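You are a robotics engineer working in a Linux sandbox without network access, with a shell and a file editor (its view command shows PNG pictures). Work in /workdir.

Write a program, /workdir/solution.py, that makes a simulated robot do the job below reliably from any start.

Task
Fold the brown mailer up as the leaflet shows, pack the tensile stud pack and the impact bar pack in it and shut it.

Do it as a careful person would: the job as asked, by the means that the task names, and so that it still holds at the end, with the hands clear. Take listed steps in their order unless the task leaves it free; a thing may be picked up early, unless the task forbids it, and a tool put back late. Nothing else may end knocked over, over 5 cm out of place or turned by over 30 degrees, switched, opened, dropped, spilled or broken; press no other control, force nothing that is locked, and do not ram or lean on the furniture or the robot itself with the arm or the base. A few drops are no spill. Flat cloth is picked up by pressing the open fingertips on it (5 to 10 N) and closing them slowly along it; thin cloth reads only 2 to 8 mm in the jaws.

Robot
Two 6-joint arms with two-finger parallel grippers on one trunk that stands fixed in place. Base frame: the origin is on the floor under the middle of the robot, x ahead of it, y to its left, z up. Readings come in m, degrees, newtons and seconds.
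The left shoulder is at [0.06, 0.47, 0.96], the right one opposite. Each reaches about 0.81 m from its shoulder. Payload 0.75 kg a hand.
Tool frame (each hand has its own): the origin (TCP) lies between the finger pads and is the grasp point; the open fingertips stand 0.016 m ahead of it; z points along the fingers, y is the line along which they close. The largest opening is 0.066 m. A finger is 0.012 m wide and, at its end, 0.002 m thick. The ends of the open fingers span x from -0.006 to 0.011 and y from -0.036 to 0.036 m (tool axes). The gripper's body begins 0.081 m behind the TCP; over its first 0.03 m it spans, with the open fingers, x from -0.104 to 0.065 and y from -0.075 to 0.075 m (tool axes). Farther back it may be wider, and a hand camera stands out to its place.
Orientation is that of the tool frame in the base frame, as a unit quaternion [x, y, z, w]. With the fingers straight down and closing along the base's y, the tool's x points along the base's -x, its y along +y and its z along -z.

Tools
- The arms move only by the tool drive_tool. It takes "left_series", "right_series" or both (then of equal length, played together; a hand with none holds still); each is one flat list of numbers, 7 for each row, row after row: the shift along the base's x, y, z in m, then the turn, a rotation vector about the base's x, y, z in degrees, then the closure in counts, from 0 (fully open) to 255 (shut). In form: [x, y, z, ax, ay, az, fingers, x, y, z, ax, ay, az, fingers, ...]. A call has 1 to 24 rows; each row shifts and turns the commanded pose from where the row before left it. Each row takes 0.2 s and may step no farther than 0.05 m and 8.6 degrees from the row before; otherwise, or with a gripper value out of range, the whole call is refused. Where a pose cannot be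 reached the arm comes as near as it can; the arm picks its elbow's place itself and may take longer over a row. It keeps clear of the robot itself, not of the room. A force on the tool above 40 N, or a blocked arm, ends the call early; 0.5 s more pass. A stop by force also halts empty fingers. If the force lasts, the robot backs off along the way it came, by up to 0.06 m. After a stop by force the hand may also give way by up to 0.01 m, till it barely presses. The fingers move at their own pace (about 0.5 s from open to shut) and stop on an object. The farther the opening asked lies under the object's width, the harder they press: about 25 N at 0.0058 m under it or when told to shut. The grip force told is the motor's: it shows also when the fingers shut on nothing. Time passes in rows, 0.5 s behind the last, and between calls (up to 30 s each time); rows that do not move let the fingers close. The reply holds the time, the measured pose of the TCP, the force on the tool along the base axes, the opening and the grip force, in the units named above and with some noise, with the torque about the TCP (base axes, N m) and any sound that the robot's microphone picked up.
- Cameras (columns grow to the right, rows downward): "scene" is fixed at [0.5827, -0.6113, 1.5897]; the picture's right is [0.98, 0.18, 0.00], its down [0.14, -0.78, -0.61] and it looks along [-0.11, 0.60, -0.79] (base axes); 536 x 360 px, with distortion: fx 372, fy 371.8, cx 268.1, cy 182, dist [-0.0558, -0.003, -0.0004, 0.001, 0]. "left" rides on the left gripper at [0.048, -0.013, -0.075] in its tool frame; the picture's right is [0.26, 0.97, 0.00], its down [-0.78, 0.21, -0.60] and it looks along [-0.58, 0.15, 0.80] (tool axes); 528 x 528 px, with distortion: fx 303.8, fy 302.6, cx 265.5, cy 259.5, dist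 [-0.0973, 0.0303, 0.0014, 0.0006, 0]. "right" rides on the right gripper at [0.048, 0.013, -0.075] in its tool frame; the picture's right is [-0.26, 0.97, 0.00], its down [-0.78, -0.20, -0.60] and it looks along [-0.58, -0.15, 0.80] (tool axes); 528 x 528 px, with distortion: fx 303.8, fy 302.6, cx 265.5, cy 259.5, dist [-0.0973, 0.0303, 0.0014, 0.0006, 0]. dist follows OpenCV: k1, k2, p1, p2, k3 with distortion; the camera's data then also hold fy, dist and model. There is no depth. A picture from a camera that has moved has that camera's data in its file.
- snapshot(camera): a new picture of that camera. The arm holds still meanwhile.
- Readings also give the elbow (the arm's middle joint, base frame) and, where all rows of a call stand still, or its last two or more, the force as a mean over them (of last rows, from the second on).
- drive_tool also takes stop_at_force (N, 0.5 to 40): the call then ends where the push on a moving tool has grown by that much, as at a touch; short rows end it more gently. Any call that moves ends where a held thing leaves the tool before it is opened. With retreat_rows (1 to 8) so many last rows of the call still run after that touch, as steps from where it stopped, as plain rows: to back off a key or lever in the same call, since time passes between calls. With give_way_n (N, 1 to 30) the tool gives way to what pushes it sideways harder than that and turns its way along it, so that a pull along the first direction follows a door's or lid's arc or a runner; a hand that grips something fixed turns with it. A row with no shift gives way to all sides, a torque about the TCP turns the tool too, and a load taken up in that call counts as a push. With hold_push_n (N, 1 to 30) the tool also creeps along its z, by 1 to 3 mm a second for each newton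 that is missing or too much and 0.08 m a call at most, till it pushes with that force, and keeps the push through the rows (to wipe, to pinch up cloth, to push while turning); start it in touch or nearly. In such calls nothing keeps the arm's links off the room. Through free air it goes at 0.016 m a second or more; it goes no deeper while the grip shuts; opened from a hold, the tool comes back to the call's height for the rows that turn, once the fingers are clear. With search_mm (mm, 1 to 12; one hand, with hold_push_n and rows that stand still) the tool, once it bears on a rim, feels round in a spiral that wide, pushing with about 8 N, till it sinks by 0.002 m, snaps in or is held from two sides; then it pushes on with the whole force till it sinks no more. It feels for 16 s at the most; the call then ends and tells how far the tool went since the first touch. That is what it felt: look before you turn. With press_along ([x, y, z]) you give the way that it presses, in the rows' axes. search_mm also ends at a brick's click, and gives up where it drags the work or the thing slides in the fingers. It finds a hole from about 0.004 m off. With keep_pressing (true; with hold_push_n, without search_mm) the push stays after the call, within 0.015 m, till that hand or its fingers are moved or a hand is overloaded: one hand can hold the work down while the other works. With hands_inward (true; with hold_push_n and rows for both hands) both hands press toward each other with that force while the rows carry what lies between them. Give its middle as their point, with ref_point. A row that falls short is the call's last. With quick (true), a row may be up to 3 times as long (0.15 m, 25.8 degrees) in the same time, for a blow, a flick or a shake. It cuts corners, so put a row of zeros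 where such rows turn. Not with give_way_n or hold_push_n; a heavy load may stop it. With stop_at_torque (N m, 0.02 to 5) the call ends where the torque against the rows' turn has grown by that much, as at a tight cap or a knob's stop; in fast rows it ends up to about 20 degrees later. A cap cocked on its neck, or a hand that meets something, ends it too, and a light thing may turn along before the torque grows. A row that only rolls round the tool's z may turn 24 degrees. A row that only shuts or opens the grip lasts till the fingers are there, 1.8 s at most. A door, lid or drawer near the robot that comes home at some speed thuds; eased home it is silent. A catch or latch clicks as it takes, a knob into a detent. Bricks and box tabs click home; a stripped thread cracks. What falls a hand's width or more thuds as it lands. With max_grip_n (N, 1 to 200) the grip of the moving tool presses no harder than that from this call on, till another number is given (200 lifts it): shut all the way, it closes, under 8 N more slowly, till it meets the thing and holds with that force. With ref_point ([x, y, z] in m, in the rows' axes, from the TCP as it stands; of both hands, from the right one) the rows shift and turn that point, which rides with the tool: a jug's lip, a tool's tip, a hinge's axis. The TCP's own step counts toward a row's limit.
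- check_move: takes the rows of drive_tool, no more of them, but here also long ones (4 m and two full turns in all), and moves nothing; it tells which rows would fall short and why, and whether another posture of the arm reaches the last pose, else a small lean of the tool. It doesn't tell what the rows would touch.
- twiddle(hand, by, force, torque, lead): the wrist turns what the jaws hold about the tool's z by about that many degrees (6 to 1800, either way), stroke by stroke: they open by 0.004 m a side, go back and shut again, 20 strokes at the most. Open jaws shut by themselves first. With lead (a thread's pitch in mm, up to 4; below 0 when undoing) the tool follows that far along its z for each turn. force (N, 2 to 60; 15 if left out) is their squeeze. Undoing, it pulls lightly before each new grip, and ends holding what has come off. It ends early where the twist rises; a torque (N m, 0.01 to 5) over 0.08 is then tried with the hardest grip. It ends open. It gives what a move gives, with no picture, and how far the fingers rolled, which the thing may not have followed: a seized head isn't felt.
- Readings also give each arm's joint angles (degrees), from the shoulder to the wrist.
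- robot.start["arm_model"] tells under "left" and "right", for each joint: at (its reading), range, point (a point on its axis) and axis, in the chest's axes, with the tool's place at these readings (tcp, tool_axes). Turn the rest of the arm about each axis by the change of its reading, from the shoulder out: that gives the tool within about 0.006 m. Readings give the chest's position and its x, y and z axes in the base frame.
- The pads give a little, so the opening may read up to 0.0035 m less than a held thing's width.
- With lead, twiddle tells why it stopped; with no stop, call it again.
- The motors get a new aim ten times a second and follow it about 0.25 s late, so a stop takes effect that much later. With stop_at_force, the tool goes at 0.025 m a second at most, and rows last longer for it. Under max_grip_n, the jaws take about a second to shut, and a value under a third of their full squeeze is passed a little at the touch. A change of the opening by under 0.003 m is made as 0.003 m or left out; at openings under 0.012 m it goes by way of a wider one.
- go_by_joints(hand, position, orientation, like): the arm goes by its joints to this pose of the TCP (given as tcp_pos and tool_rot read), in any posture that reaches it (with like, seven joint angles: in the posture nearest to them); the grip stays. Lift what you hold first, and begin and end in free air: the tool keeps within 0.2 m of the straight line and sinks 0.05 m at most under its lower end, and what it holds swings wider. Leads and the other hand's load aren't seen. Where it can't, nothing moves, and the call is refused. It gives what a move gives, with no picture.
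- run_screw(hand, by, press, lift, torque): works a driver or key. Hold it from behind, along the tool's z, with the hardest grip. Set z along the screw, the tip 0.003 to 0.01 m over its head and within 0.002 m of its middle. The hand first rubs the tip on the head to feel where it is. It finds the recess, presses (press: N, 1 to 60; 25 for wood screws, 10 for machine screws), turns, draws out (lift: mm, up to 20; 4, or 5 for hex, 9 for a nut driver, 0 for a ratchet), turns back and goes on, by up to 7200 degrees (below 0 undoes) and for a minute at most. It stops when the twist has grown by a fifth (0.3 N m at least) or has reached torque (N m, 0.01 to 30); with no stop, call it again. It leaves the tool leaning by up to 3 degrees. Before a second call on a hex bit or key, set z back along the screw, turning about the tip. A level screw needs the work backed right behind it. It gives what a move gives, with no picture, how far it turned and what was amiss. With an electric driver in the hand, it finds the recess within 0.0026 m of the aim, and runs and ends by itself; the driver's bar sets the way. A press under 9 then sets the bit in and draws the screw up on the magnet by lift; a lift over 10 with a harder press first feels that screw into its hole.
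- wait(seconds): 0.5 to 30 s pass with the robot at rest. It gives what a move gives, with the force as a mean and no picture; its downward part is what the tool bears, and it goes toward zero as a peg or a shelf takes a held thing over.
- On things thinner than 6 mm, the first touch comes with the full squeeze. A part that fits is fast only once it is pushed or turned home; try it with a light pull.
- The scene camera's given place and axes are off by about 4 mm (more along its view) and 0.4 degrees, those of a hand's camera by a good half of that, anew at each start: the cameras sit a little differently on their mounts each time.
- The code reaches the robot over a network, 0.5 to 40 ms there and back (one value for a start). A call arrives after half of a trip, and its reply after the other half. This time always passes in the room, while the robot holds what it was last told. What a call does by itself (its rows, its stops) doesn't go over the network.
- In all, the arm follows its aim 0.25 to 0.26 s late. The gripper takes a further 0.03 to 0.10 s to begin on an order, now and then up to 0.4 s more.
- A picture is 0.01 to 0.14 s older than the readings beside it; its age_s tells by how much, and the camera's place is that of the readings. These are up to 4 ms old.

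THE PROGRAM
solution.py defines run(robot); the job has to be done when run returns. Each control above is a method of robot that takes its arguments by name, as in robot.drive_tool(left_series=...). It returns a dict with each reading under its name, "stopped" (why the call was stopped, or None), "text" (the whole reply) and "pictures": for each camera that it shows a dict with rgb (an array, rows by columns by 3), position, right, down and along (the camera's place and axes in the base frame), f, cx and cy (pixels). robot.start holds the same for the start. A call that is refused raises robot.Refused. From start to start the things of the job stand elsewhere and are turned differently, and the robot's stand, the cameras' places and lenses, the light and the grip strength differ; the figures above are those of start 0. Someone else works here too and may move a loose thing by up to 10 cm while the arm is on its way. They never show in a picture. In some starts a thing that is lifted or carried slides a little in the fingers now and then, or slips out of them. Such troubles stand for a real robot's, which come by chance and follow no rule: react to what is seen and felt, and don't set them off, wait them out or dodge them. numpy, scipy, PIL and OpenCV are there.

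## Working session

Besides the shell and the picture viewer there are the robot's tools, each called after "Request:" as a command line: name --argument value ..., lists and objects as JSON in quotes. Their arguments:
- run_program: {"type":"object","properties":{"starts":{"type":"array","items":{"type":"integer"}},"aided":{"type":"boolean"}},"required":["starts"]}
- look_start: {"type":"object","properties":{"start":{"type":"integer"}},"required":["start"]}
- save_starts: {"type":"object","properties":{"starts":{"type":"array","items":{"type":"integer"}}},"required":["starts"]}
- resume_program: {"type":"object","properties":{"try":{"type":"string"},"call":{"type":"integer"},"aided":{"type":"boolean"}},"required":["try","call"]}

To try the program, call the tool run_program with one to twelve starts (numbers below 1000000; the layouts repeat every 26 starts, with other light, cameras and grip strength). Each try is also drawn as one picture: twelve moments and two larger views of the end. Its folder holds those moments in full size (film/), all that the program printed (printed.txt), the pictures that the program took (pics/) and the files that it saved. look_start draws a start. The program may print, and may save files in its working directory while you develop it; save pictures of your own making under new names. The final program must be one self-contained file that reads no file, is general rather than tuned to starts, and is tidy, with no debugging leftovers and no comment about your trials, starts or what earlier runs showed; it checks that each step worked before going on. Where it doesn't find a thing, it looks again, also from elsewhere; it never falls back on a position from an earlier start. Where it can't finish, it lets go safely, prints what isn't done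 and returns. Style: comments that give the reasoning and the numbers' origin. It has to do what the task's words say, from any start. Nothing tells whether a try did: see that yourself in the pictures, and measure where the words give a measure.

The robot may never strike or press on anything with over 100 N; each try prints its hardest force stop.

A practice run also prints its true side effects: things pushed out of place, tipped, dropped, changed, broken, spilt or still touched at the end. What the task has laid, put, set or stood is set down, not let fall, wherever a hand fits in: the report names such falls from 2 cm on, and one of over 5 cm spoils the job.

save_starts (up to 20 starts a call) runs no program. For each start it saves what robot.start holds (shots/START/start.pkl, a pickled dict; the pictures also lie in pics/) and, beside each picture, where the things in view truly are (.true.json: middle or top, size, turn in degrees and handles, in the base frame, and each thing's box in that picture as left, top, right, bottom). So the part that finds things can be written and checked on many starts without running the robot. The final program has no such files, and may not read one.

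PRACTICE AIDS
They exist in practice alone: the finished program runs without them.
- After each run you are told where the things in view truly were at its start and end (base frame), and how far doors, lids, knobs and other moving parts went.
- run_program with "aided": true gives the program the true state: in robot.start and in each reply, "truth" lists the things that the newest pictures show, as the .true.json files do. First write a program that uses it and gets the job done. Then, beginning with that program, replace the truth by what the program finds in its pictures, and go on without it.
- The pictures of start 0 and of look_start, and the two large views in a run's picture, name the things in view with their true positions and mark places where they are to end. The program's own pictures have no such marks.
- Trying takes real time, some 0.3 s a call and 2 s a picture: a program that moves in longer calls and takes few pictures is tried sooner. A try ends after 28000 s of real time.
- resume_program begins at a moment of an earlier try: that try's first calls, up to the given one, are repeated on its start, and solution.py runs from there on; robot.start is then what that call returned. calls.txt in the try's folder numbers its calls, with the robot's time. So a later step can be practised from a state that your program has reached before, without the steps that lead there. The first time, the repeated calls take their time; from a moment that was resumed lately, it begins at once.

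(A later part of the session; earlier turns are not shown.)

```bash
cd /workdir; cat dev/ops.py
```

```text
V=lambda *a:np.array(a,float); O=np.zeros(3); I4=np.eye(4)
def face(ang,name,u,v,off=THICK/2):
    """point on a panel's outer face, and the direction that folds it; u,v are the flat blank's coordinates"""
    T=panel_poses(I4,ang)[name]; return ap(T,[u,v,-off]),T[:3,2]
def low_corner(R,y):
    C=np.array([(x,y,16.) for x in(0,9.5)]); z=C@R[2]; return C[z<z.min()+.3].mean(0)
SIDES=[(d,f) for d in range(-45,46,9) for f in(1,-1)]; SIDECOST=np.array([(d/30)**2 for d,f in SIDES])
def jaws(p,out,lean,w,face=.5,low=False,**k):
    """jaws along out; face>0: the outer finger's pad, face<0: the inner finger's back"""
    R=[tilted(out,lean,d,f) for d,f in SIDES]; y=[f*np.sign(face)*(w/2+abs(face)) for d,f in SIDES]
    return At(p,R,w,[low_corner(r,v) if low else (4.5,v,16) for r,v in zip(R,y)],cost=SIDECOST,**k)
def volume(b,h,W): return swept(b.A[h],[(w.T,w.w) for w in W])
def ear_way(b,name,top=152,r=43):
    sx=1 if name[-1]=='R' else -1; sy=1 if name[0]=='b' else -1; f0=b.ang[name]
    def at(t,gap=0,**k):
        ang={name:t}; p,n=face({**b.ang,**ang},name,sx*(94.9+r),sy*(61.5+np.interp(t,(40,100),(20,26))))
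        return At(p-n*gap,n=n,ang=ang,f=n*1.4*(gap==0),cost=(over(ANY[:,:,2]@n,.2,1)/.25)**2*(t<75 and gap==0),**k)
    g=14+.3*max(-f0,0); return [at(f0,g,back=60),at(f0,g,back=25),at(f0,g)]+[at(t,touch=(name,)) for t in np.r_[np.linspace(f0+12,top-6,8),top]]
def pinch_way(b,name,G,states,away,back=(65,35),w=36,between=()):
    """the hand rides on a panel through these hinge states; G holds the grasps (point, direction, cost) in the flat blank"""
    R=np.array([frame((*z,0),EZ*f) for p,z,c in G for f in(1,-1)]); P=np.repeat([(*p,0) for p,z,c in G],2,0); C=np.repeat([c for p,z,c in G],2)
    def at(ang,d=O,**k): T=panel_poses(I4,{**b.ang,**ang})[name]; return At(ap(T,P)+d,T[:3,:3]@R,ang=ang,cost=C/len(states),skip=(name,),touch=between,B=ang.get('B'),**k)
    return [at(states[0],back=d,w=w) for d in(*back,0)]+[at(a,w=0) for a in states]+[at(states[-1],V(*e),back=d,w=14) for d,e in away]
def wing_way(b,k,l0,end=48):
    sx=1 if k=='R' else -1; w0=b.ang['wing'+k]
    G=[((sx*(87+r),120.6+u),(-sx*np.sin(np.radians(g)),-np.cos(np.radians(g))),((g-12)/15)**2+((r-32)/5)**2) for r,u in((28,83),(33,81),(38,79)) for g in range(0,50,5)]
    S=[(l0,w0),((l0-2)/2,w0),(-2,w0),(-2,15),(-2,30),(-1,45),(0,60),(0,75),(2,93),(14,93),(26,92),(38,91),(end,91)]
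    return pinch_way(b,'wing'+k,G,[dict(lid=l,wingL=t,wingR=t) for l,t in S],((0,O),(28,O),(32,(sx*35,0,10)),(32,(sx*45,0,60))))
def lid_way(b,x,u,angles,f=3,gap=12):
    def at(t,g=0,**k):
        ang={'lid':t}; p,n=face({**b.ang,**ang},'lid',x,120.6+u); return At(p-n*g,n=n,ang=ang,f=n*f*(g==0),cost=(1+ANY[:,:,2]@-n)*6,**k)
    return [at(angles[0],gap,back=50),at(angles[0],gap)]+[at(t,touch=('lid','tuck')) for t in angles]
def backstop_way(b,x=-5):
    """shut fingers behind the back wall: their flank overhangs its upper edge"""
    R=ANY[ANY[:,2,2]<-np.cos(np.radians(46))]; C=R@(CORNERS-TIP).T; D=R@np.array([(u,v,-1) for u in(-.42,.27) for v in(-.39,.39)]).T; z=40
    y=np.minimum(C[:,1],C[:,1]+D[:,1]*(59-z-C[:,2])/np.maximum(D[:,2],.2)).min(1); p=np.c_[x+0*y,62.9-y,z+0*y]
    return [At(p+d,R,cost=((y+10)/5)**2,touch=t) for d,t in(((0,14,60),()),((0,12,0),()),((0,-1,0),('back','lid')))]
def tuck_way(b,k,top=92):
    sx=1 if k=='R' else -1; l=b.ang['lid']; t0=b.ang['tuck']
    G=[((sx*67,240.1+r),(-sx*np.cos(np.radians(g)),-np.sin(np.radians(g))),((r-27)/5)**2+(g/20)**2) for r in(23,27,31) for g in range(-15,36,5)]
    return pinch_way(b,'tuck',G,[dict(lid=l,tuck=t) for t in np.linspace(t0,top,7)]+[dict(lid=l,tuck=t) for t in(top-18,top-36)],((0,O),(28,O),(45,(0,0,10)),(45,(0,-10,60))),w=22)
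def corner_way(b,sx,d=28,w=42,x=0):
    """open jaws across the lid's front corner: one finger on the tuck, one over the lid"""
    l0,t0=b.ang['lid'],b.ang['tuck']; S=[(a,f) for a in range(0,41,5) for f in(1,-1)]
    def at(l,t,g,off=0,**k):
        ang=dict(lid=l,tuck=t); A={**b.ang,**ang}; p,n=face(A,'tuck',x,240.1+d,1.4+off); q,m=face(A,'lid',x,240.1,1.4+g); h=(p-q)@m; y=(-h*m+np.sqrt(w*w-h*h)*np.cross(EX,m)*-1*-1*np.sign(np.cross(EX,m)[1]))/w
        z=np.cross(EX,y); z*=np.sign(z@m); R=[frame(z-sx*EX*np.tan(np.radians(a)),y*f) for a,f in S]
        pt=[(4.5 if a==0 else 9.5*(r[:,0]@z>0),-f*w/2,16) for r,(a,f) in zip(R,S)]
        return At(p,R,w,pt,ang=ang,cost=[(a/25)**2 for a,f in S],f=(n*np.interp(t-t0,[0,45],[0,4])+m*np.interp(l-l0,[3,15],[0,3]))*(off==0),skip=('lid','tuck'),**k)
    return [at(l0,t0,10,8,back=50),at(l0,t0,10,8)]+[at(l0+dl,t,g) for dl,t,g in((0,t0+10,8),(2,(t0+100)/2+5,6),(3,100,4),(3,112,2))]+[at(max(l,l0+4),t,0) for l,t in((59,112),(63,112),(67,111),(70,109),(73,107),(74,105))]
def hold_way(b,spots,lean=45,**k):
    tilt=np.degrees(np.arccos(-ANY[:,2,2])); i=tilt<lean+1
    R=np.tile(ANY[i],(len(spots),1,1)); p=np.repeat([(x,y,1.4) for x,y,*_ in spots],i.sum(),0); c=np.concatenate([(tilt[i]/30)**2+sum(s[2:]) for s in spots])
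    return [At(p,R,n=-EZ,cost=c,back=z,**k) for z in(70,30,0)]
class Edge:
    """a free edge of the flat blank: its point e, outward direction, the hinge that it turns about, the lift's angle and forces"""
    def __init__(s,e,out,c,axis,top,fn,ft,names,fade=((25,50),(1,.6))): s.insist=names==('front',) and top<45; s.fade=fade; s.e=V(*e,-1.4); s.out=out; s.c=V(*c,-1.4); s.axis=axis; s.top=top; s.fn=fn; s.ft=ft; s.names=names
    def X(s,t,shift=O): return about(s.c+shift,s.axis*t)
LID=('back','lid','tuck','wingL','wingR')
def back_edge(ft=6.2,top=39): return Edge((-112,224.8),hor(109.6),(0,66),EX,top,1.8,ft,LID,((28,39),(1,.9)))
def front_edge(x,top=51): return Edge((x,-120.4),-EY,(0,-61.5),-EX,top,3.4,10,('front',))
def side_edge(k):
    sx=1 if k=='R' else -1; return Edge((sx*221.7,0),sx*EX,(sx*157.4,0),-sx*EY,51,2.2,9,('outer'+k,'top'+k,'inner'+k))
def pry_way(E):
    J=lambda p,**k:jaws(p,E.out,8,66,1,True,skip=E.names,**k)
    return [J(E.e+E.out*9+EZ*70),J(E.e+E.out*9+EZ*9),J(E.e+E.out*9),J(ap(E.X(E.top),E.e))]
OVER=((139,6),(144,9))
def press_force(t,f,out,down): return unit(arc(O,1-down,t+90,out)-down*EZ)*f
def front_way(b,x,t0):
    c=V(x,-61.5,0); out=-EY; e=arc(c,58.9,t0,out,off=1.4); p=V(x,e[1]-6,max(e[2]-9,2)); J=lambda p,l,w,t,**k:jaws(p,out,l,w,.5,True,ang={'front':t},skip=('front',),**k)
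    S=[J(p+EZ*70,14,62,t0),J(p,14,62,t0)]
    for t,l,w,m,d in((t0+5,15,62,9,0),(35,17,60,9,0),(50,20,56,9,0),(65,20,50,10,.2),(80,20,44,11,.5),(95,20,36,12.5,.6),(110,20,28,14,.6),(122,18,20,15,.6),(133,15,14,15.5,.5)):
        t=max(t,t0+5)
        S.append(J(arc(c-EX*max(t-80,0)/7,58.9,t,out,off=1.4)-arc(O,m,max(90-l,t),out),l,w,t,f=arc(O,np.interp(t,[30,110],[3.6,5.2]),max(t,40)+90,out)-arc(O,5*d,t,out)-EX*2*d))
    S+=[J(arc(c-EX*8,44,t,out,off=1.4),14,14,t,f=press_force(t,f,out,.5)) for t,f in OVER]
    for k in S: k.cost=((np.degrees(np.arcsin(-k.R[:,0,2]))-32)/30)**2
    return S
def wing_edge(back,lid):
    """the far edge of the left wing and its level outward direction"""
    E=back_edge(); return ap(panel_poses(I4,dict(back=back,lid=lid))['wingL'],E.e),unit(E.out*(np.cos(np.radians(back+lid)),1,0))
def heave_way(b0,l0,lean=38):
    def J(t,d,m,off=O,**k):
        e,out=wing_edge(t,l0+d); th=t+l0+d; l=lean-np.interp(th,(55,100),(0,15))
        return jaws(e-arc(O,m,max(90-l,th),out)+off,out,l,66,.5,True,ang=dict(back=t,lid=l0+d),touch=('wingL',),**k)
    e,out=wing_edge(b0,l0); m=min(14,e[2]+.5); top=min(84,94-l0); S=[J(b0,0,m,out*9+EZ*70),J(b0,0,m,out*9),J(b0,0,m,-out*1.5)]
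    for t in np.linspace(b0+6,top,8):
        d=min(t-b0,10); th=t+l0+d; S.append(J(t,d,np.interp(th,(15,45,85),(m,max(m-2,9),15)),f=arc(O,d*.15,th+90,EY)))
    return S
def back_way(b,ang):
    x=-35; c=V(x,61.5,0); b0,l0=ang['back'],ang['lid']
    J=lambda p,l,t,d,o=EY,**k:jaws(p,o,l,0,-2,True,ang={'back':t,'lid':l0+d},touch=LID,**k)
    def edge(t,d,off=O,**k):
        e,out=wing_edge(t,l0+d); th=t+l0+d; l=np.interp(th,[30,60,95],[24,26,35]); return J(e-arc(O,17,max(110-l,th),out)+off,l,t,d,out,**k)
    S=[edge(b0,0,EY*10+EZ*70),edge(b0,0,EY*10)]; top=max(78-l0,b0+4)
    for u in(.25,.5,.75,1): t=b0+(top-b0)*u; S.append(edge(t,9*u,f=arc(O,1.5*u,t+l0+100,EY)))
    for t,l in(((top+88)/2,43),(88,45)):
        d=min(6,102-t-l0); S.append(J(ap(panel_poses(I4,dict(back=t,lid=l0+d))['lid'],(x-30,120.6+(41 if t==88 else 60),-1.4)),l,t,d,f=-EY*2.5))
    S+=[J(arc(c,49,t,EY,off=1.4),l,t,d-l0,f=arc(O,f,t+90,EY)) for t,l,d,f in((92,45,0,4.5),(105,45,0,5),(120,44,-5,6.5),(132,42,-22,9))]
    S+=[J(arc(c,49,t,EY,off=1.4),42,t,104-t-l0,f=press_force(t,f+3,EY,.5)) for t,f in OVER]
    return S+[jaws(c+p,EY,l,0,-2,True,skip=LID) for p,l in(((0,-25,45),42),((0,5,52),45),((-20,30,110),40),((-60,30,190),30))]
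HULL=np.array([c[:3]+c[3:]*u for c in BOXES for u in np.ndindex(5,5,5) for u in[np.array(u)/2-1] if (abs(u)==1).sum()>1],np.float32)
def lid_stop(at):
    """how well the hand stops the lid while the back wall goes over"""
    P=HULL@np.swapaxes(at.R,1,2).astype(np.float32)+(at.T[:,None,:3,3]-arc((0,61.5,0),59.1,144,EY)).astype(np.float32); d=np.hypot(P[...,1],P[...,2]); a=np.degrees(np.arctan2(P[...,2],P[...,1])); x=abs(P[...,0])
    wide=np.where((x<np.where(d<120,145,92))&(d<185),a,150).min(1); a=np.where((x<80)&(d<165),a,150); i=a.argmin(1); k=np.arange(len(i)); a=a[k,i]
    return ((a-104)/5)**2+(over(d[k,i],100,999)/10)**2+(over(a-wide,0,3)/2)**2
class Side:
    """one double side wall as a chain of three hinges"""
    def __init__(s,k): s.k=k; s.sx=1 if k=='R' else -1; s.out=s.sx*EX; s.names=('outer'+k,'top'+k,'inner'+k); s.C=s.out*98.3; s.rolled=dict(zip(s.names,(90.,81.,99.))); s.sprung=dict(zip(s.names,(50.,55.,48.)))
    def at(s,o,t,i,d,off=1.4): return arc(s.C+arc(O,59.1,o,s.out)+arc(O,6.7,o+t,s.out),d,o+t+i,s.out,off=off)
    def tip(s,o,t,i,lean,m): return s.at(o,t,i,57.6)-arc(O,m,max(110-lean,o+t+i),s.out)
    def J(s,p,l,w,face=-2,**k): return jaws(p,s.out,l,w,face,skip=s.names+('fear'+s.k,'bear'+s.k),**k)
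    def lift(s,ang):
        o0,t0,i0=[ang[n] for n in s.names]; out=s.out; p=s.tip(o0,t0,i0,35,15); p[2]=max(p[2],1); S=[s.J(p+out*8+EZ*70,35,0),s.J(p+out*8,35,0),s.J(p,35,0,f=-out*1.5)]
        for o,l,m in((12,38,15),(27,42,16),(45,44,18),(60,42,20),(75,38,22),(90,34,24)):
            S.append(s.J(s.tip(o,t0+8,i0+8,l,m),l,0,f=arc(O,1.4,o+t0+i0+106,out)))
        return S
    def roll(s,ang):
        o0,t0,i0=[ang[n] for n in s.names]; out=s.out; p=s.tip(o0,t0,i0,38,38)+arc(O,15,o0+t0+i0-90,out); S=[s.J(p+arc(O,70,62,out),38,0),s.J(p,38,0)]; i=i0+12
        for o,l,w in((o0+8,38,0),((o0+96)/2,36,0),(88,34,10)): o=min(o,max(o0+8,190-t0-i0)); S.append(s.J(s.tip(o,t0+6,i0+6,l,39),l,w,f=arc(O,2,o+t0+i0+125,out)))
        for t,l,w in((18,32,18),(35,28,26),(55,24,34),(72,20,38)):
            t=min(max(t,t0+6),118-i); S.append(s.J(s.at(92,t,i,18),l,w,f=arc(O,4.5,92+t+i+90+max(60-t,0)/2,out)))
        return S+s.descent()
    def descent(s): return [s.J(s.out*x+EZ*z,l,36,-.1,f=-EZ*f) for x,z,l,f in((72,46,14,4),(69,35,8,3),(67,23,3,2),(66,12,0,0))]
    def reroll(s,ang):
        o0=ang[s.names[0]]; out=s.out; at=lambda o,gap=0:arc(s.C,50,o,out,off=1.4+gap); S=[s.J(at(o0,7)+arc(O,70,56,out),38,54,.5),s.J(at(o0,7),38,54,.5)]
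        return S+[s.J(at(max(o,o0+5)),l,w,.5,f=arc(O,f,o+90,out)) for o,l,w,f in((62,36,52,1.5),(76,28,46,2),(91,20,36,3))]+s.descent()
def brace_way(sx,states):
    """open fingers laid across the sloping corners of both ears of one side, for these angles of the front and back wall, heights above them and forces"""
    out=sx*EX; S=[(l,f) for l in(48,54,60) for f in(1,-1)]; R=np.array([frame(-out*np.sin(np.radians(l))-EZ*np.cos(np.radians(l)),EY*f) for l,f in S])
    pt=[(14.3,0,0) if r[2,0]<0 else (-7.2,0,0) for r in R]; N=('fear'+'LR'[sx>0],'bear'+'LR'[sx>0])
    def at(front,back,up,f):
        a,c=[arc(out*94.9+EY*sy*61.5,48.8,t,sy*EY,off=-44) for sy,t in((-1,front),(1,back))]; d=c-a
        return At((a+c)/2+EZ*up,rot(EX*np.degrees(np.arctan2(d[2],d[1])))@R,min(66,np.linalg.norm(d)-16),pt,cost=[(l-54)**2/36 for l,_ in S],skip=N,f=-EZ*f)
    return [at(*s) for s in states]
def brace(b,o,s,goal=87.3):
    walls=lambda:V(b.ang['front'],b.ang['back']); sx=-1 if o.h=='left' else 1; t=walls()
    W=o.plan(brace_way(sx,[(*t,70,0),(*t,9,0),(*t,0,4),(*t,0,10),(goal,goal,0,10)]),'brace',same=True); o.arrive(W[:2]); o.follow(W[2:4],v=12,hold=2); o.names=('front','back','fearL','bearL'); o.say('on',True)
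    for k in range(4):
        s.look(move=False,loose=dict(front=3.,back=3.)); t=walls(); log('   walls',t.round(1),b.true and (b.true['front'],b.true['back']))
        if abs(t-goal).max()<1.5: break
        n=int(abs(t-goal).max()/3)+1; S=[Way(b,a,W[0].i) for a in brace_way(sx,[(*(t+(goal-t)*u),0,10) for u in np.linspace(0,1,n+1)])]; X=inv(S[0].T)@o.a.goal; dw=o.a.width-S[0].w
        o.go(*[(w.T@X,w.f,np.clip(w.w+dw,0,66)) for w in S[1:]],v=12,hold=3,free=False); b.ang.update(front=goal,back=goal); o.say('braced',True)
class Hand:
    def __init__(s,b,h): s.b=b; s.h=h; s.a=b.A[h]; s.names=()
    def T(s,p,R=None): R=s.R if R is None else R; return s.b.B0@pose(R,np.asarray(p,float)-R@s.a.pt)
    @property
    def p(s): return s.b.tip(s.h)
    @property
    def R(s): return (inv(s.b.B0)@s.a.goal)[:3,:3]
    @property
    def aim(s): return ap(inv(s.b.B0)@s.a.goal,s.a.pt)
    @property
    def F(s): return s.b.B0[:3,:3].T@s.a.force
    @property
    def other(s): return Hand(s.b,OTHER[s.h])
    def go(s,*W,**k): return s.b.go(**{s.h:list(W)},**k)
    def to(s,p,f=None,w=None,v=40,free=False,**k): return s.go((s.T(p),f,w),v=v,free=free,**k)
    def say(s,t,snap=False):
        if snap: s.b.snap('scene')
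        s.b.say(t+f' w={s.a.w:.0f}',*s.names,hands=[s.h])
    def plan(s,S,tag='',**k): return plan(s.b,s.h,S,tag,**k)
    def follow(s,W,v=50,w=30,free=False,loaded=True,**k):
        s.a.pt=W[-1].pt; return s.go(*[(x.T,x.f*loaded,x.w) for x in W],v=v,w=w,free=free,**k)
    def arrive(s,W):
        s.a.pt=W[0].pt; travel(s.b,s.h,W[0].T,W[0].w)
        if len(W)>1: s.follow(W[1:],80,free=True); s.b.settle(s.h)
    def trace(s,W,fmax=10,gain=.8,v=40,w=25,tag='',snap=(),x=O):
        """the load that the model lacks is learnt from the joints' deflection"""
        for i,k in enumerate(W):
            t=k.f+x; t=t*min(1,fmax/(np.linalg.norm(t)+1e-9)); s.a.pt=k.pt
            s.go((k.T,t,k.w),v=v,w=w,free=False); x=t-k.f+gain*(s.F-t)
            if tag: s.say(f'{tag}{i}',i in snap)
        return x
    def leave(s,d=None):
        if s.b.holder and s.b.holder[0]==s.h: s.b.holder=None
        d=-70*s.R[:,2] if d is None else V(*d); goal=s.T(s.aim+d)
        s.go((s.T(s.aim),O,None),s.T(s.aim+unit(d)*15),goal,v=80)
    def home(s): home(s.b,s.h)
    def look(s,**k): look(s.b,[s.h],**k)
    def hold(s,spots,avoid,f=16,extra=(),cost=None,**k):
        S=hold_way(s.b,spots,**k); o=s.other.a
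        if cost: S[-1].cost=S[-1].cost+cost(S[-1])
        s.press(s.plan(S,'hold',avoid=np.vstack([avoid,swept(o,[(o.goal,o.width)])]),extra=extra,same=True),f)
    def press(s,W,f):
        f*=s.b.ease**.5; s.arrive(W[:2]); glance(s.b,OTHER[s.h]); p=W[-1].p; s.to(p+EZ*6,free=True,v=60); s.b.settle(s.h); s.to(p,v=25); s.to(p,f=-EZ*f,hold=1); s.b.holder=(s.h,f); s.say('hold')
    def dwell(s,t=20): s.b.take(s.b.r.wait(seconds=t))
    def pry(s,W,E):
        """friction lift: open jaws, the outer finger's pad on the edge"""
        E=copy.copy(E); E.ft*=s.b.ease; s.arrive(W[:2]); out=E.out; s.to(E.e+out*9-EZ,f=-EZ*4,v=15,hold=1); s.say('landed')
        if s.p[2]<-4.6: s.to(E.e+out*9+EZ,f=O,v=20); s.to(E.e+out*1.5+EZ,v=20,hold=1); s.to(E.e+out*1.5-EZ,f=-EZ*3,v=15,hold=1); s.say('again')
        s.to(E.e*[1,1,0]+EZ*s.p[2]-out*1.5,f=-out*E.ft-EZ*3,v=15,hold=1)
        for _ in range(3):
            if -s.F@out>E.ft*.6: break
            s.to(s.p-out*2,v=15,hold=1)
        s.say('push'); p=s.p; s.go(*[(s.T(p+EZ*z),-out*E.ft+EZ*f,None) for z,f in((0,-2),(0,-1),(0,0),(.4,.4),(.8,.8))],hold=1,free=False); s.say('eased'); p=s.p*[1,1,0]+p*EZ; X=lambda t:E.X(t,p-E.e)
        s.go(*[(s.T(ap(X(t),p)),X(t)[:3,:3]@(-out*E.ft*np.interp(t,*E.fade)+EZ*E.fn*min(1,t/14)),None) for t in np.linspace(E.top/13,E.top,6)],v=45,free=False); s.say('pry')
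        short=np.degrees(np.linalg.norm(s.aim-s.p)/np.linalg.norm((E.e-E.c)@np.cross(np.eye(3),E.axis)))
        if E.insist and short>4: t=E.top+short; s.go((s.T(ap(X(t),p)),X(t)[:3,:3]@(-out*E.ft*np.interp(t,*E.fade)+EZ*E.fn*1.2),None),v=45,free=False); s.say('more')
        s.go(*[(s.T(ap(X(t),p+out*d)),O,None) for d,t in((3,E.top-5),(12,E.top*.6))],v=25,free=False); s.leave((0,0,60))
    def overfold(s,W,name,c,out,r,goal,f):
        """pushes a wall over in steps, each aimed from where the fingertip has got to, and lets the crease set"""
        def angle(): d=s.p-c; return np.degrees(np.arctan2(d[2],d@out))-.7
        t=angle(); force=lambda t,f:press_force(t,f,out,np.interp(t,(108,135),(0,.45)))
        for k in range(20):
            s.say(f'over {t:.1f} f {f:.0f}')
            if t>goal-2.5: break
            u=min(t+(10 if t<125 else 6),goal); k=min(W,key=lambda k:abs(k.ang[name]-u)); s.a.pt=k.pt; s.go((s.T(arc(c,r,u+.7,out),k.R),force(u,f),k.w),v=25,hold=1,free=False); t0,t=t,angle()
            if f>=21 and t<t0+1: break
            f=min(21,f+np.clip((u-t)*.5,.5,4))
        s.to(s.p,f=force(t,f*.85)); s.dwell(25); s.say(f'held {angle():.1f}')
def pinch(b,h,force=14): b.grip(h,255,6,max_grip_n=force); b.A[h].pinching=True
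def release(b,h,w=14): b.grip(h,cnt(w),3,max_grip_n=200); b.A[h].pinching=False
def until(done,op,tries):
    for _ in range(tries):
        if done(): return
        op()
    need(done())
def heave(b,s):
    W=s.plan(heave_way(b.ang['back'],b.ang['lid']),'heave'); s.arrive(W[:2]); ease=0.
    for i,k in enumerate(W[2:]):
        th=k.ang['back']+k.ang['lid']; radial=arc(O,1,th,EY); s.a.pt=k.pt; s.go((s.T(k.p+radial*ease*np.interp(th,(60,90),(1,0)),k.R),k.f,k.w),v=50,free=False); s.say(f'heave {th:.0f} {ease:.1f}')
        ease+=max((s.p-s.aim)@radial-1.5,0)*.8
    b.ang['back']=36; s.follow(W[-2:-7:-1],v=70,loaded=False); s.leave((0,12,60)); s.look(back=(0,60),lid=(-6,50))
def raise_back(b):
    s=Hand(b,'left'); s.names=('back','lid','bearL'); E=back_edge(); lifted=lambda:wing_edge(b.ang['back'],b.ang['lid'])[0][2]>6
    P=s.plan(pry_way(E),'pry',avoid=(),same=True); H=s.plan(heave_way(6,0),'heave',avoid=()); W=s.plan(back_way(b,dict(back=38,lid=0)),'back',avoid=())
    s.other.hold([(-20+dx,y,abs(dx)/30+(y+40)/25) for dx in(0,30,60) for y in(-48,-32,-16)],volume(b,s.h,P+H+W[:-4]),20,cost=lid_stop,lean=54)
    forces=iter((4,4.7,5.4,6.2))
    def pry(): s.pry(P,back_edge(6.2,20)); s.say('first',True); s.pry(P,back_edge(next(forces))); b.ang.update(back=5,lid=-1); s.look(back=(0,12,1),lid=(-4,20,1))
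    until(lifted,pry,4); b.mark('pried'); until(lambda:b.ang['back']>18,lambda:heave(b,s),2); W=s.plan(back_way(b,b.ang),'back')
    s.arrive(W[:2]); s.follow(W[2:6],v=60); s.say('up'); s.follow(W[6:8],v=70); s.say('in'); s.follow(W[8:10],v=70); s.say('wall'); s.follow(W[10:11],v=30); s.overfold(W[10:-4],'back',V(W[-5].p[0],61.5,0),EY,49,146,5)
    b.ang.update(back=83,lid=-12); s.follow(W[-4:-2],v=60); s.follow(W[-2:],v=100,free=True); s.other.leave(); look(b,back=(0,100),lid=(-40,70),bearL=(-20,4),bearR=(-20,4))
def front_plans(b,ways,offsets,ys,same,extra=()):
    """the best of these ways for the right hand, together with a holder as nearly in line with it as there is room"""
    options=[]
    for x,S in ways:
        W=plan(b,'right',S,avoid=(),same=same,strict=False); c=b.last
        if options and c>min(o[0] for o in options): continue
        H=plan(b,'left',hold_way(b,[(x-dx,y,(dx/35)**2) for dx in offsets for y in ys if abs(x-dx)<90]),avoid=volume(b,'right',W),same=True,strict=False,extra=extra); options.append((c+b.last,x,W,H))
    return min(options,key=lambda o:o[0])
def front_pry(b):
    y={x:ap(inv(b.mat)@b.B0,(x,-120,0))[1] for x in(75,40,-40,-75)}
    ways=[(x,pry_way(front_edge(x))) for x in y]
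    for x,S in ways: S[0].cost=S[0].cost*(1 if y[x]<-216 else 8)+25*(y[x]>=-216)
    return front_plans(b,ways,(0,20,40),(-20,10,40),True)
def front_sweep(b,t0): return front_plans(b,[(x,front_way(b,x,t0)) for x in(78,55,32)],(25,42,60,80),(12,28),False,[card(b.B0,{**b.ang,'front':t},('front','fearL')) for t in(60,78,96,114,132,150)])
def loosen_front(b):
    s=Hand(b,'right'); s.names=('front','fearR'); o=s.other; top=51 if plate_gap(pose_row(b.B0),'front')[0]>5 else 36
    c,x,P,H=front_pry(b); log('front pry',round(c),x,H[-1].p.round(),'mat y',ap(inv(b.mat)@b.B0,[x,-120,0])[1].round(),top); need(c<100); o.press(H,20)
    def pry(): s.pry(P,front_edge(x,top)); b.ang['front']=top*.4; s.look(front=(0,30,1))
    until(lambda:b.ang['front']>7,pry,3); o.leave(); look(b)
def raise_front(b):
    s=Hand(b,'right'); s.names=('front','fearR'); o=s.other
    c,x,W,H=front_sweep(b,b.ang['front']); log('front sweep',round(c),x,H[-1].p.round()); need(c<150); o.press(H,22)
    s.arrive(W[:2]); s.follow(W[2:7]); s.say('up'); s.follow(W[7:-2],v=35); s.follow(W[-2:-1],v=25); s.overfold(W[-4:],'front',V(x-8,-61.5,0),-EY,44,145,8)
    b.ang['front']=85; s.follow(W[-3:-9:-1],loaded=False); s.leave((0,-10,70)); o.leave(); look(b,front=(10,104),fearL=(-24,4),fearR=(-24,4))
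def fold_ears(b,k):
    s=Hand(b,'right' if k=='R' else 'left'); sx=1 if k=='R' else -1; N=[n for n in('bear'+k,'fear'+k) if b.ang[n]<75]; W=[]; a0=dict(b.ang)
    for n in N: W+=s.plan(ear_way(b,n),n,avoid=()); b.ang[n]=90
    b.ang=a0; s.other.hold([(-sx*x,0,(x-30)/30) for x in(30,50,70)],volume(b,s.h,W),12)
    for n in N:
        wall=PANELS[n]['parent']; s.names=(n,wall); W=s.plan(ear_way(b,n),n); s.arrive(W[:3]); s.follow(W[3:-3],v=60); s.trace(W[-3:],fmax=4,tag=n); s.dwell()
        b.ang[n]=88; s.follow(W[-2:-7:-1],v=70,loaded=False); s.leave(); ranges={wall:(60,94),n:(-20,110,3)}
        if n==N[-1]: s.other.leave(); look(b,**ranges)
        else: s.look(**ranges)
def roll_side(b,k):
    s=Hand(b,'right' if k=='R' else 'left'); D=Side(k); o=s.other; out=D.out; s.names=D.names+('front','back'); E=side_edge(k); outer,top,inner=D.names; first=not b.latched
    if not first or b.ang[outer]<28:
        P=s.plan(pry_way(E),'pry',same=True,avoid=()); W=s.plan(D.lift(dict(zip(D.names,(0,2,16)))),'lift',avoid=())
        if not first: W+=s.plan(D.roll(dict(zip(D.names,(42,3,18)))),'roll',avoid=())
        o.hold([(-D.sx*x,0,x/30) for x in(0,25,50,65)],volume(b,s.h,P+W),18)
    def pry(): s.pry(P,E); b.ang.update({top:2,inner:14}); s.look(**{inner:(-2,34)})
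    def lift():
        W=s.plan(D.lift(b.ang),'lift'); s.arrive(W[:2]); s.follow(W[2:],v=50); s.say('lift'); b.ang[outer]=42; s.follow(W[-2:-6:-1],loaded=False,v=60); s.leave((30*D.sx,0,60)); s.look(focus=('front','back')*first,**{outer:(0,60),inner:(0,40)})
    until(lambda:D.at(*[b.ang[n] for n in D.names],57.6)[2]>8,pry,5); until(lambda:b.ang[outer]>=28,lift,2)
    if first:
        if b.holder: o.leave()
        brace(b,o,s)
    W=s.plan((D.reroll if b.ang[top]+b.ang[inner]>70 else D.roll)(b.ang),'roll'); s.arrive(W[:2]); s.follow(W[2:-5],v=35,w=15); s.say('top'); s.follow(W[-5:],v=25,w=15); s.say('down')
    b.ang.update(D.rolled); squeeze_side(b,s,D)
def squeeze_side(b,s,D):
    o=s.other; b.holder=None; s.a.pt=TIP; o.to(o.p+EZ*4,f=O,v=20); b.grip(s.h,cnt(4.5),3); s.say('shut')
    for k in range(4):
        b.grip(s.h,cnt(15),2); s.to((*s.p[:2],18),v=30)
        if k==3 or clicked(b): break
        b.grip(s.h,cnt(8),3); s.to((*s.p[:2],3),v=15,hold=1); s.say('slid')
    s.to(s.aim+EZ*6,w=34); s.say('open'); s.leave((0,0,60)); o.leave((0,0,40)); look(b,slack=18,either=(D.rolled,D.sprung),back=(70,94),front=(70,94))
def clicked(b): return b.clicks>=2*len(b.latched)+2
def latch_side(b,k):
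    s=Hand(b,'right' if k=='R' else 'left'); D=Side(k); s.names=D.names+('front','back')
    if b.ang[D.names[0]]<80: roll_side(b,k)
    else:
        W=s.plan([D.J(D.out*95+EZ*z,0,38,0.) for z in(95,60,13)],'squeeze',same=True,avoid=()); s.other.hold([(-D.sx*x,0,x/30) for x in(0,25,50,65)],volume(b,s.h,W),6); s.arrive(W); squeeze_side(b,s,D)
    need(b.ang[D.names[0]]>80)
    if not clicked(b):
        for y,f in((0,12),(-30,15),(30,15)):
            R=ANY[ANY[:,2,2]<-.85]; p=D.out*94+EY*y+EZ*60.5; W=s.plan([At(p,R,n=-EZ,back=z,cost=(1+R[:,2,2])*60+R[:,1,0]**2*2,touch=NAMES[1:]*(z==0)) for z in(45,8,0)],'strip',same=True)
            s.arrive(W[:2]); s.follow(W[2:],v=15); s.to(W[2].p,f=-EZ*f,hold=3); s.say('press'); s.leave((0,0,30))
            if clicked(b): break
        look(b,either=(D.rolled,)+(D.sprung,)*(not clicked(b)),back=(70,94),front=(70,94),lid=(-40,10))
    b.presses+=1
    if clicked(b) or b.presses>2: b.latched.add(k); b.clicks=2*len(b.latched); b.presses=0; b.ang.update({'fear'+k:90.,'bear'+k:90.})
def shift(b,target,n=13):
    B=b.B0; H={h:Hand(b,h) for h in HANDS}; k=int(max(np.linalg.norm(ap(target,(x,0,0))-ap(B,(x,0,0))) for x in(-128,128))/25)+1
    Bs=[interp(B,target,u) for u in np.linspace(0,1,k+1)]; W={}; avoid=()
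    for h,sx in(('left',-1),('right',1)):
        spots=[(sx*x,y,abs(x-128)/30+abs(y)/40) for x in(30,70,128,185) for y in(-30,0,30)]; at=lambda X,i:hold_way(b,spots,B=X)[i]
        W[h]=plan(b,h,[at(B,0),at(B,2),at(Bs[k//2],2),at(target,2),at(target,0)],'shift',avoid=avoid,same=True); avoid=swept(b.A[h],[(w.T,0) for w in W[h][:2]])
    G={}; P={}
    for h,s in H.items():
        s.arrive(W[h][:1]); h=='left' and glance(b,'right'); P[h]=p=W[h][1].p; s.to(p+EZ*6,free=True,v=70); b.settle(h); s.to(p,v=25); s.to(p,f=(0,0,-n),hold=1); G[h]=inv(B)@s.T((*p[:2],s.p[2]))
    x={h:np.zeros(3) for h in H}
    for X0,X in zip(Bs,Bs[1:]):
        W={}
        for h,s in H.items():
            d=B[:3,:3].T@(ap(X,P[h])-ap(X0,P[h])); f=.35*n*d/max(np.linalg.norm(d),4)+x[h]-EZ*n
            W[h]=[(interp(X0,X,.15)@G[h],f,None),(X@G[h],f,None)]
        b.go(**W,v=40,free=False)
        for h,s in H.items(): x[h]=np.clip(x[h]+.5*(s.F-B[:3,:3].T@s.a.f)*[1,1,0],-2,2)
    b.say('shift')
    for h,s in H.items(): s.a.qd=s.a.q.copy()
    b.go(**{h:[(s.a.goal,(0,0,-n),None),(s.a.goal,(0,0,0),None),s.a.goal@pose(p=[0,0,-15]),s.a.goal@pose(p=[0,0,-70])] for h,s in H.items()},v=80)
    b.B0=target; look(b,slack=30); D=inv(target)@b.B0; log('shifted',D[:2,3],rv(D[:3,:3])[2])
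def move_way(b,target):
    """the mailer is taken by its front wall once that stands, else by its lid"""
    states=[dict(B=pose(p=EZ*z)@interp(b.B0,target,u)) for u,z in((0,0),(0,2.5),(.33,2.5),(.67,2.5),(1,2.5),(1,0))]; away=((0,O),(35,O),(70,O))
    if b.ang['front']>65: return pinch_way(b,'front',[((x,-99),(np.sin(np.radians(g)),np.cos(np.radians(g))),(g/30)**2+abs(x)/60) for x in(-55,-28,28,55) for g in range(-50,51,10)],states,away)
    return pinch_way(b,'lid',[((sx*60,226),(-sx*np.sin(np.radians(g)),-np.cos(np.radians(g))),(g/40)**2) for sx in(-1,1) for g in range(-20,81,10)],states,away,(100,60),between=('tuck','wingL','wingR'))
def plan_move(b,target):
    options=[]
    for u in(1,.66,.4):
        for h in HANDS: X=interp(b.B0,target,u); W=plan(b,h,move_way(b,X),same=True,strict=False,avoid=()); options.append((b.last+40*(1-u),h,W,X,b.low))
        if min(o[0] for o in options)<25: break
    return min(options,key=lambda o:o[0])
def move_box(b,target):
    c,h,W,X,low=plan_move(b,target); log('move',h,round(c),low,X[:2,3].round(),round(yaw_of(X))); need(c<150); s=Hand(b,h); travel(b,OTHER[h],PARK[OTHER[h]])
    s.arrive(W[:2]); glance(b,h); s.follow(W[2:3],80,free=True); b.settle(h); pinch(b,h); s.say('pinched'); s.follow(W[3:9],v=70,w=20,free=True,hold=1); b.B0=X; s.say('moved')
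    release(b,h); s.follow(W[10:],v=80,free=True); look(b,slack=20); D=inv(X)@b.B0; log('moved',D[:2,3],rv(D[:3,:3])[2])
def surroundings(b,mat,board):
    b.mat=mat; b.board=board
    b.things={'leaflet':(mat@pose(rot([-25,0,0]),[0,216,0])@pose(p=[0,50,148]),V(300,50,150)),'board':(board,V(75,100,13))}
def need(c):
    if not c: raise Stop()
def where():
    import traceback; return [l.strip().split(', ',1)[-1] for l in traceback.format_exc().split('\n') if ', line' in l or 'Error' in l][1:]
def run(robot):
    try: main(robot)
    except Exception: log('STOPPED',*where())
```

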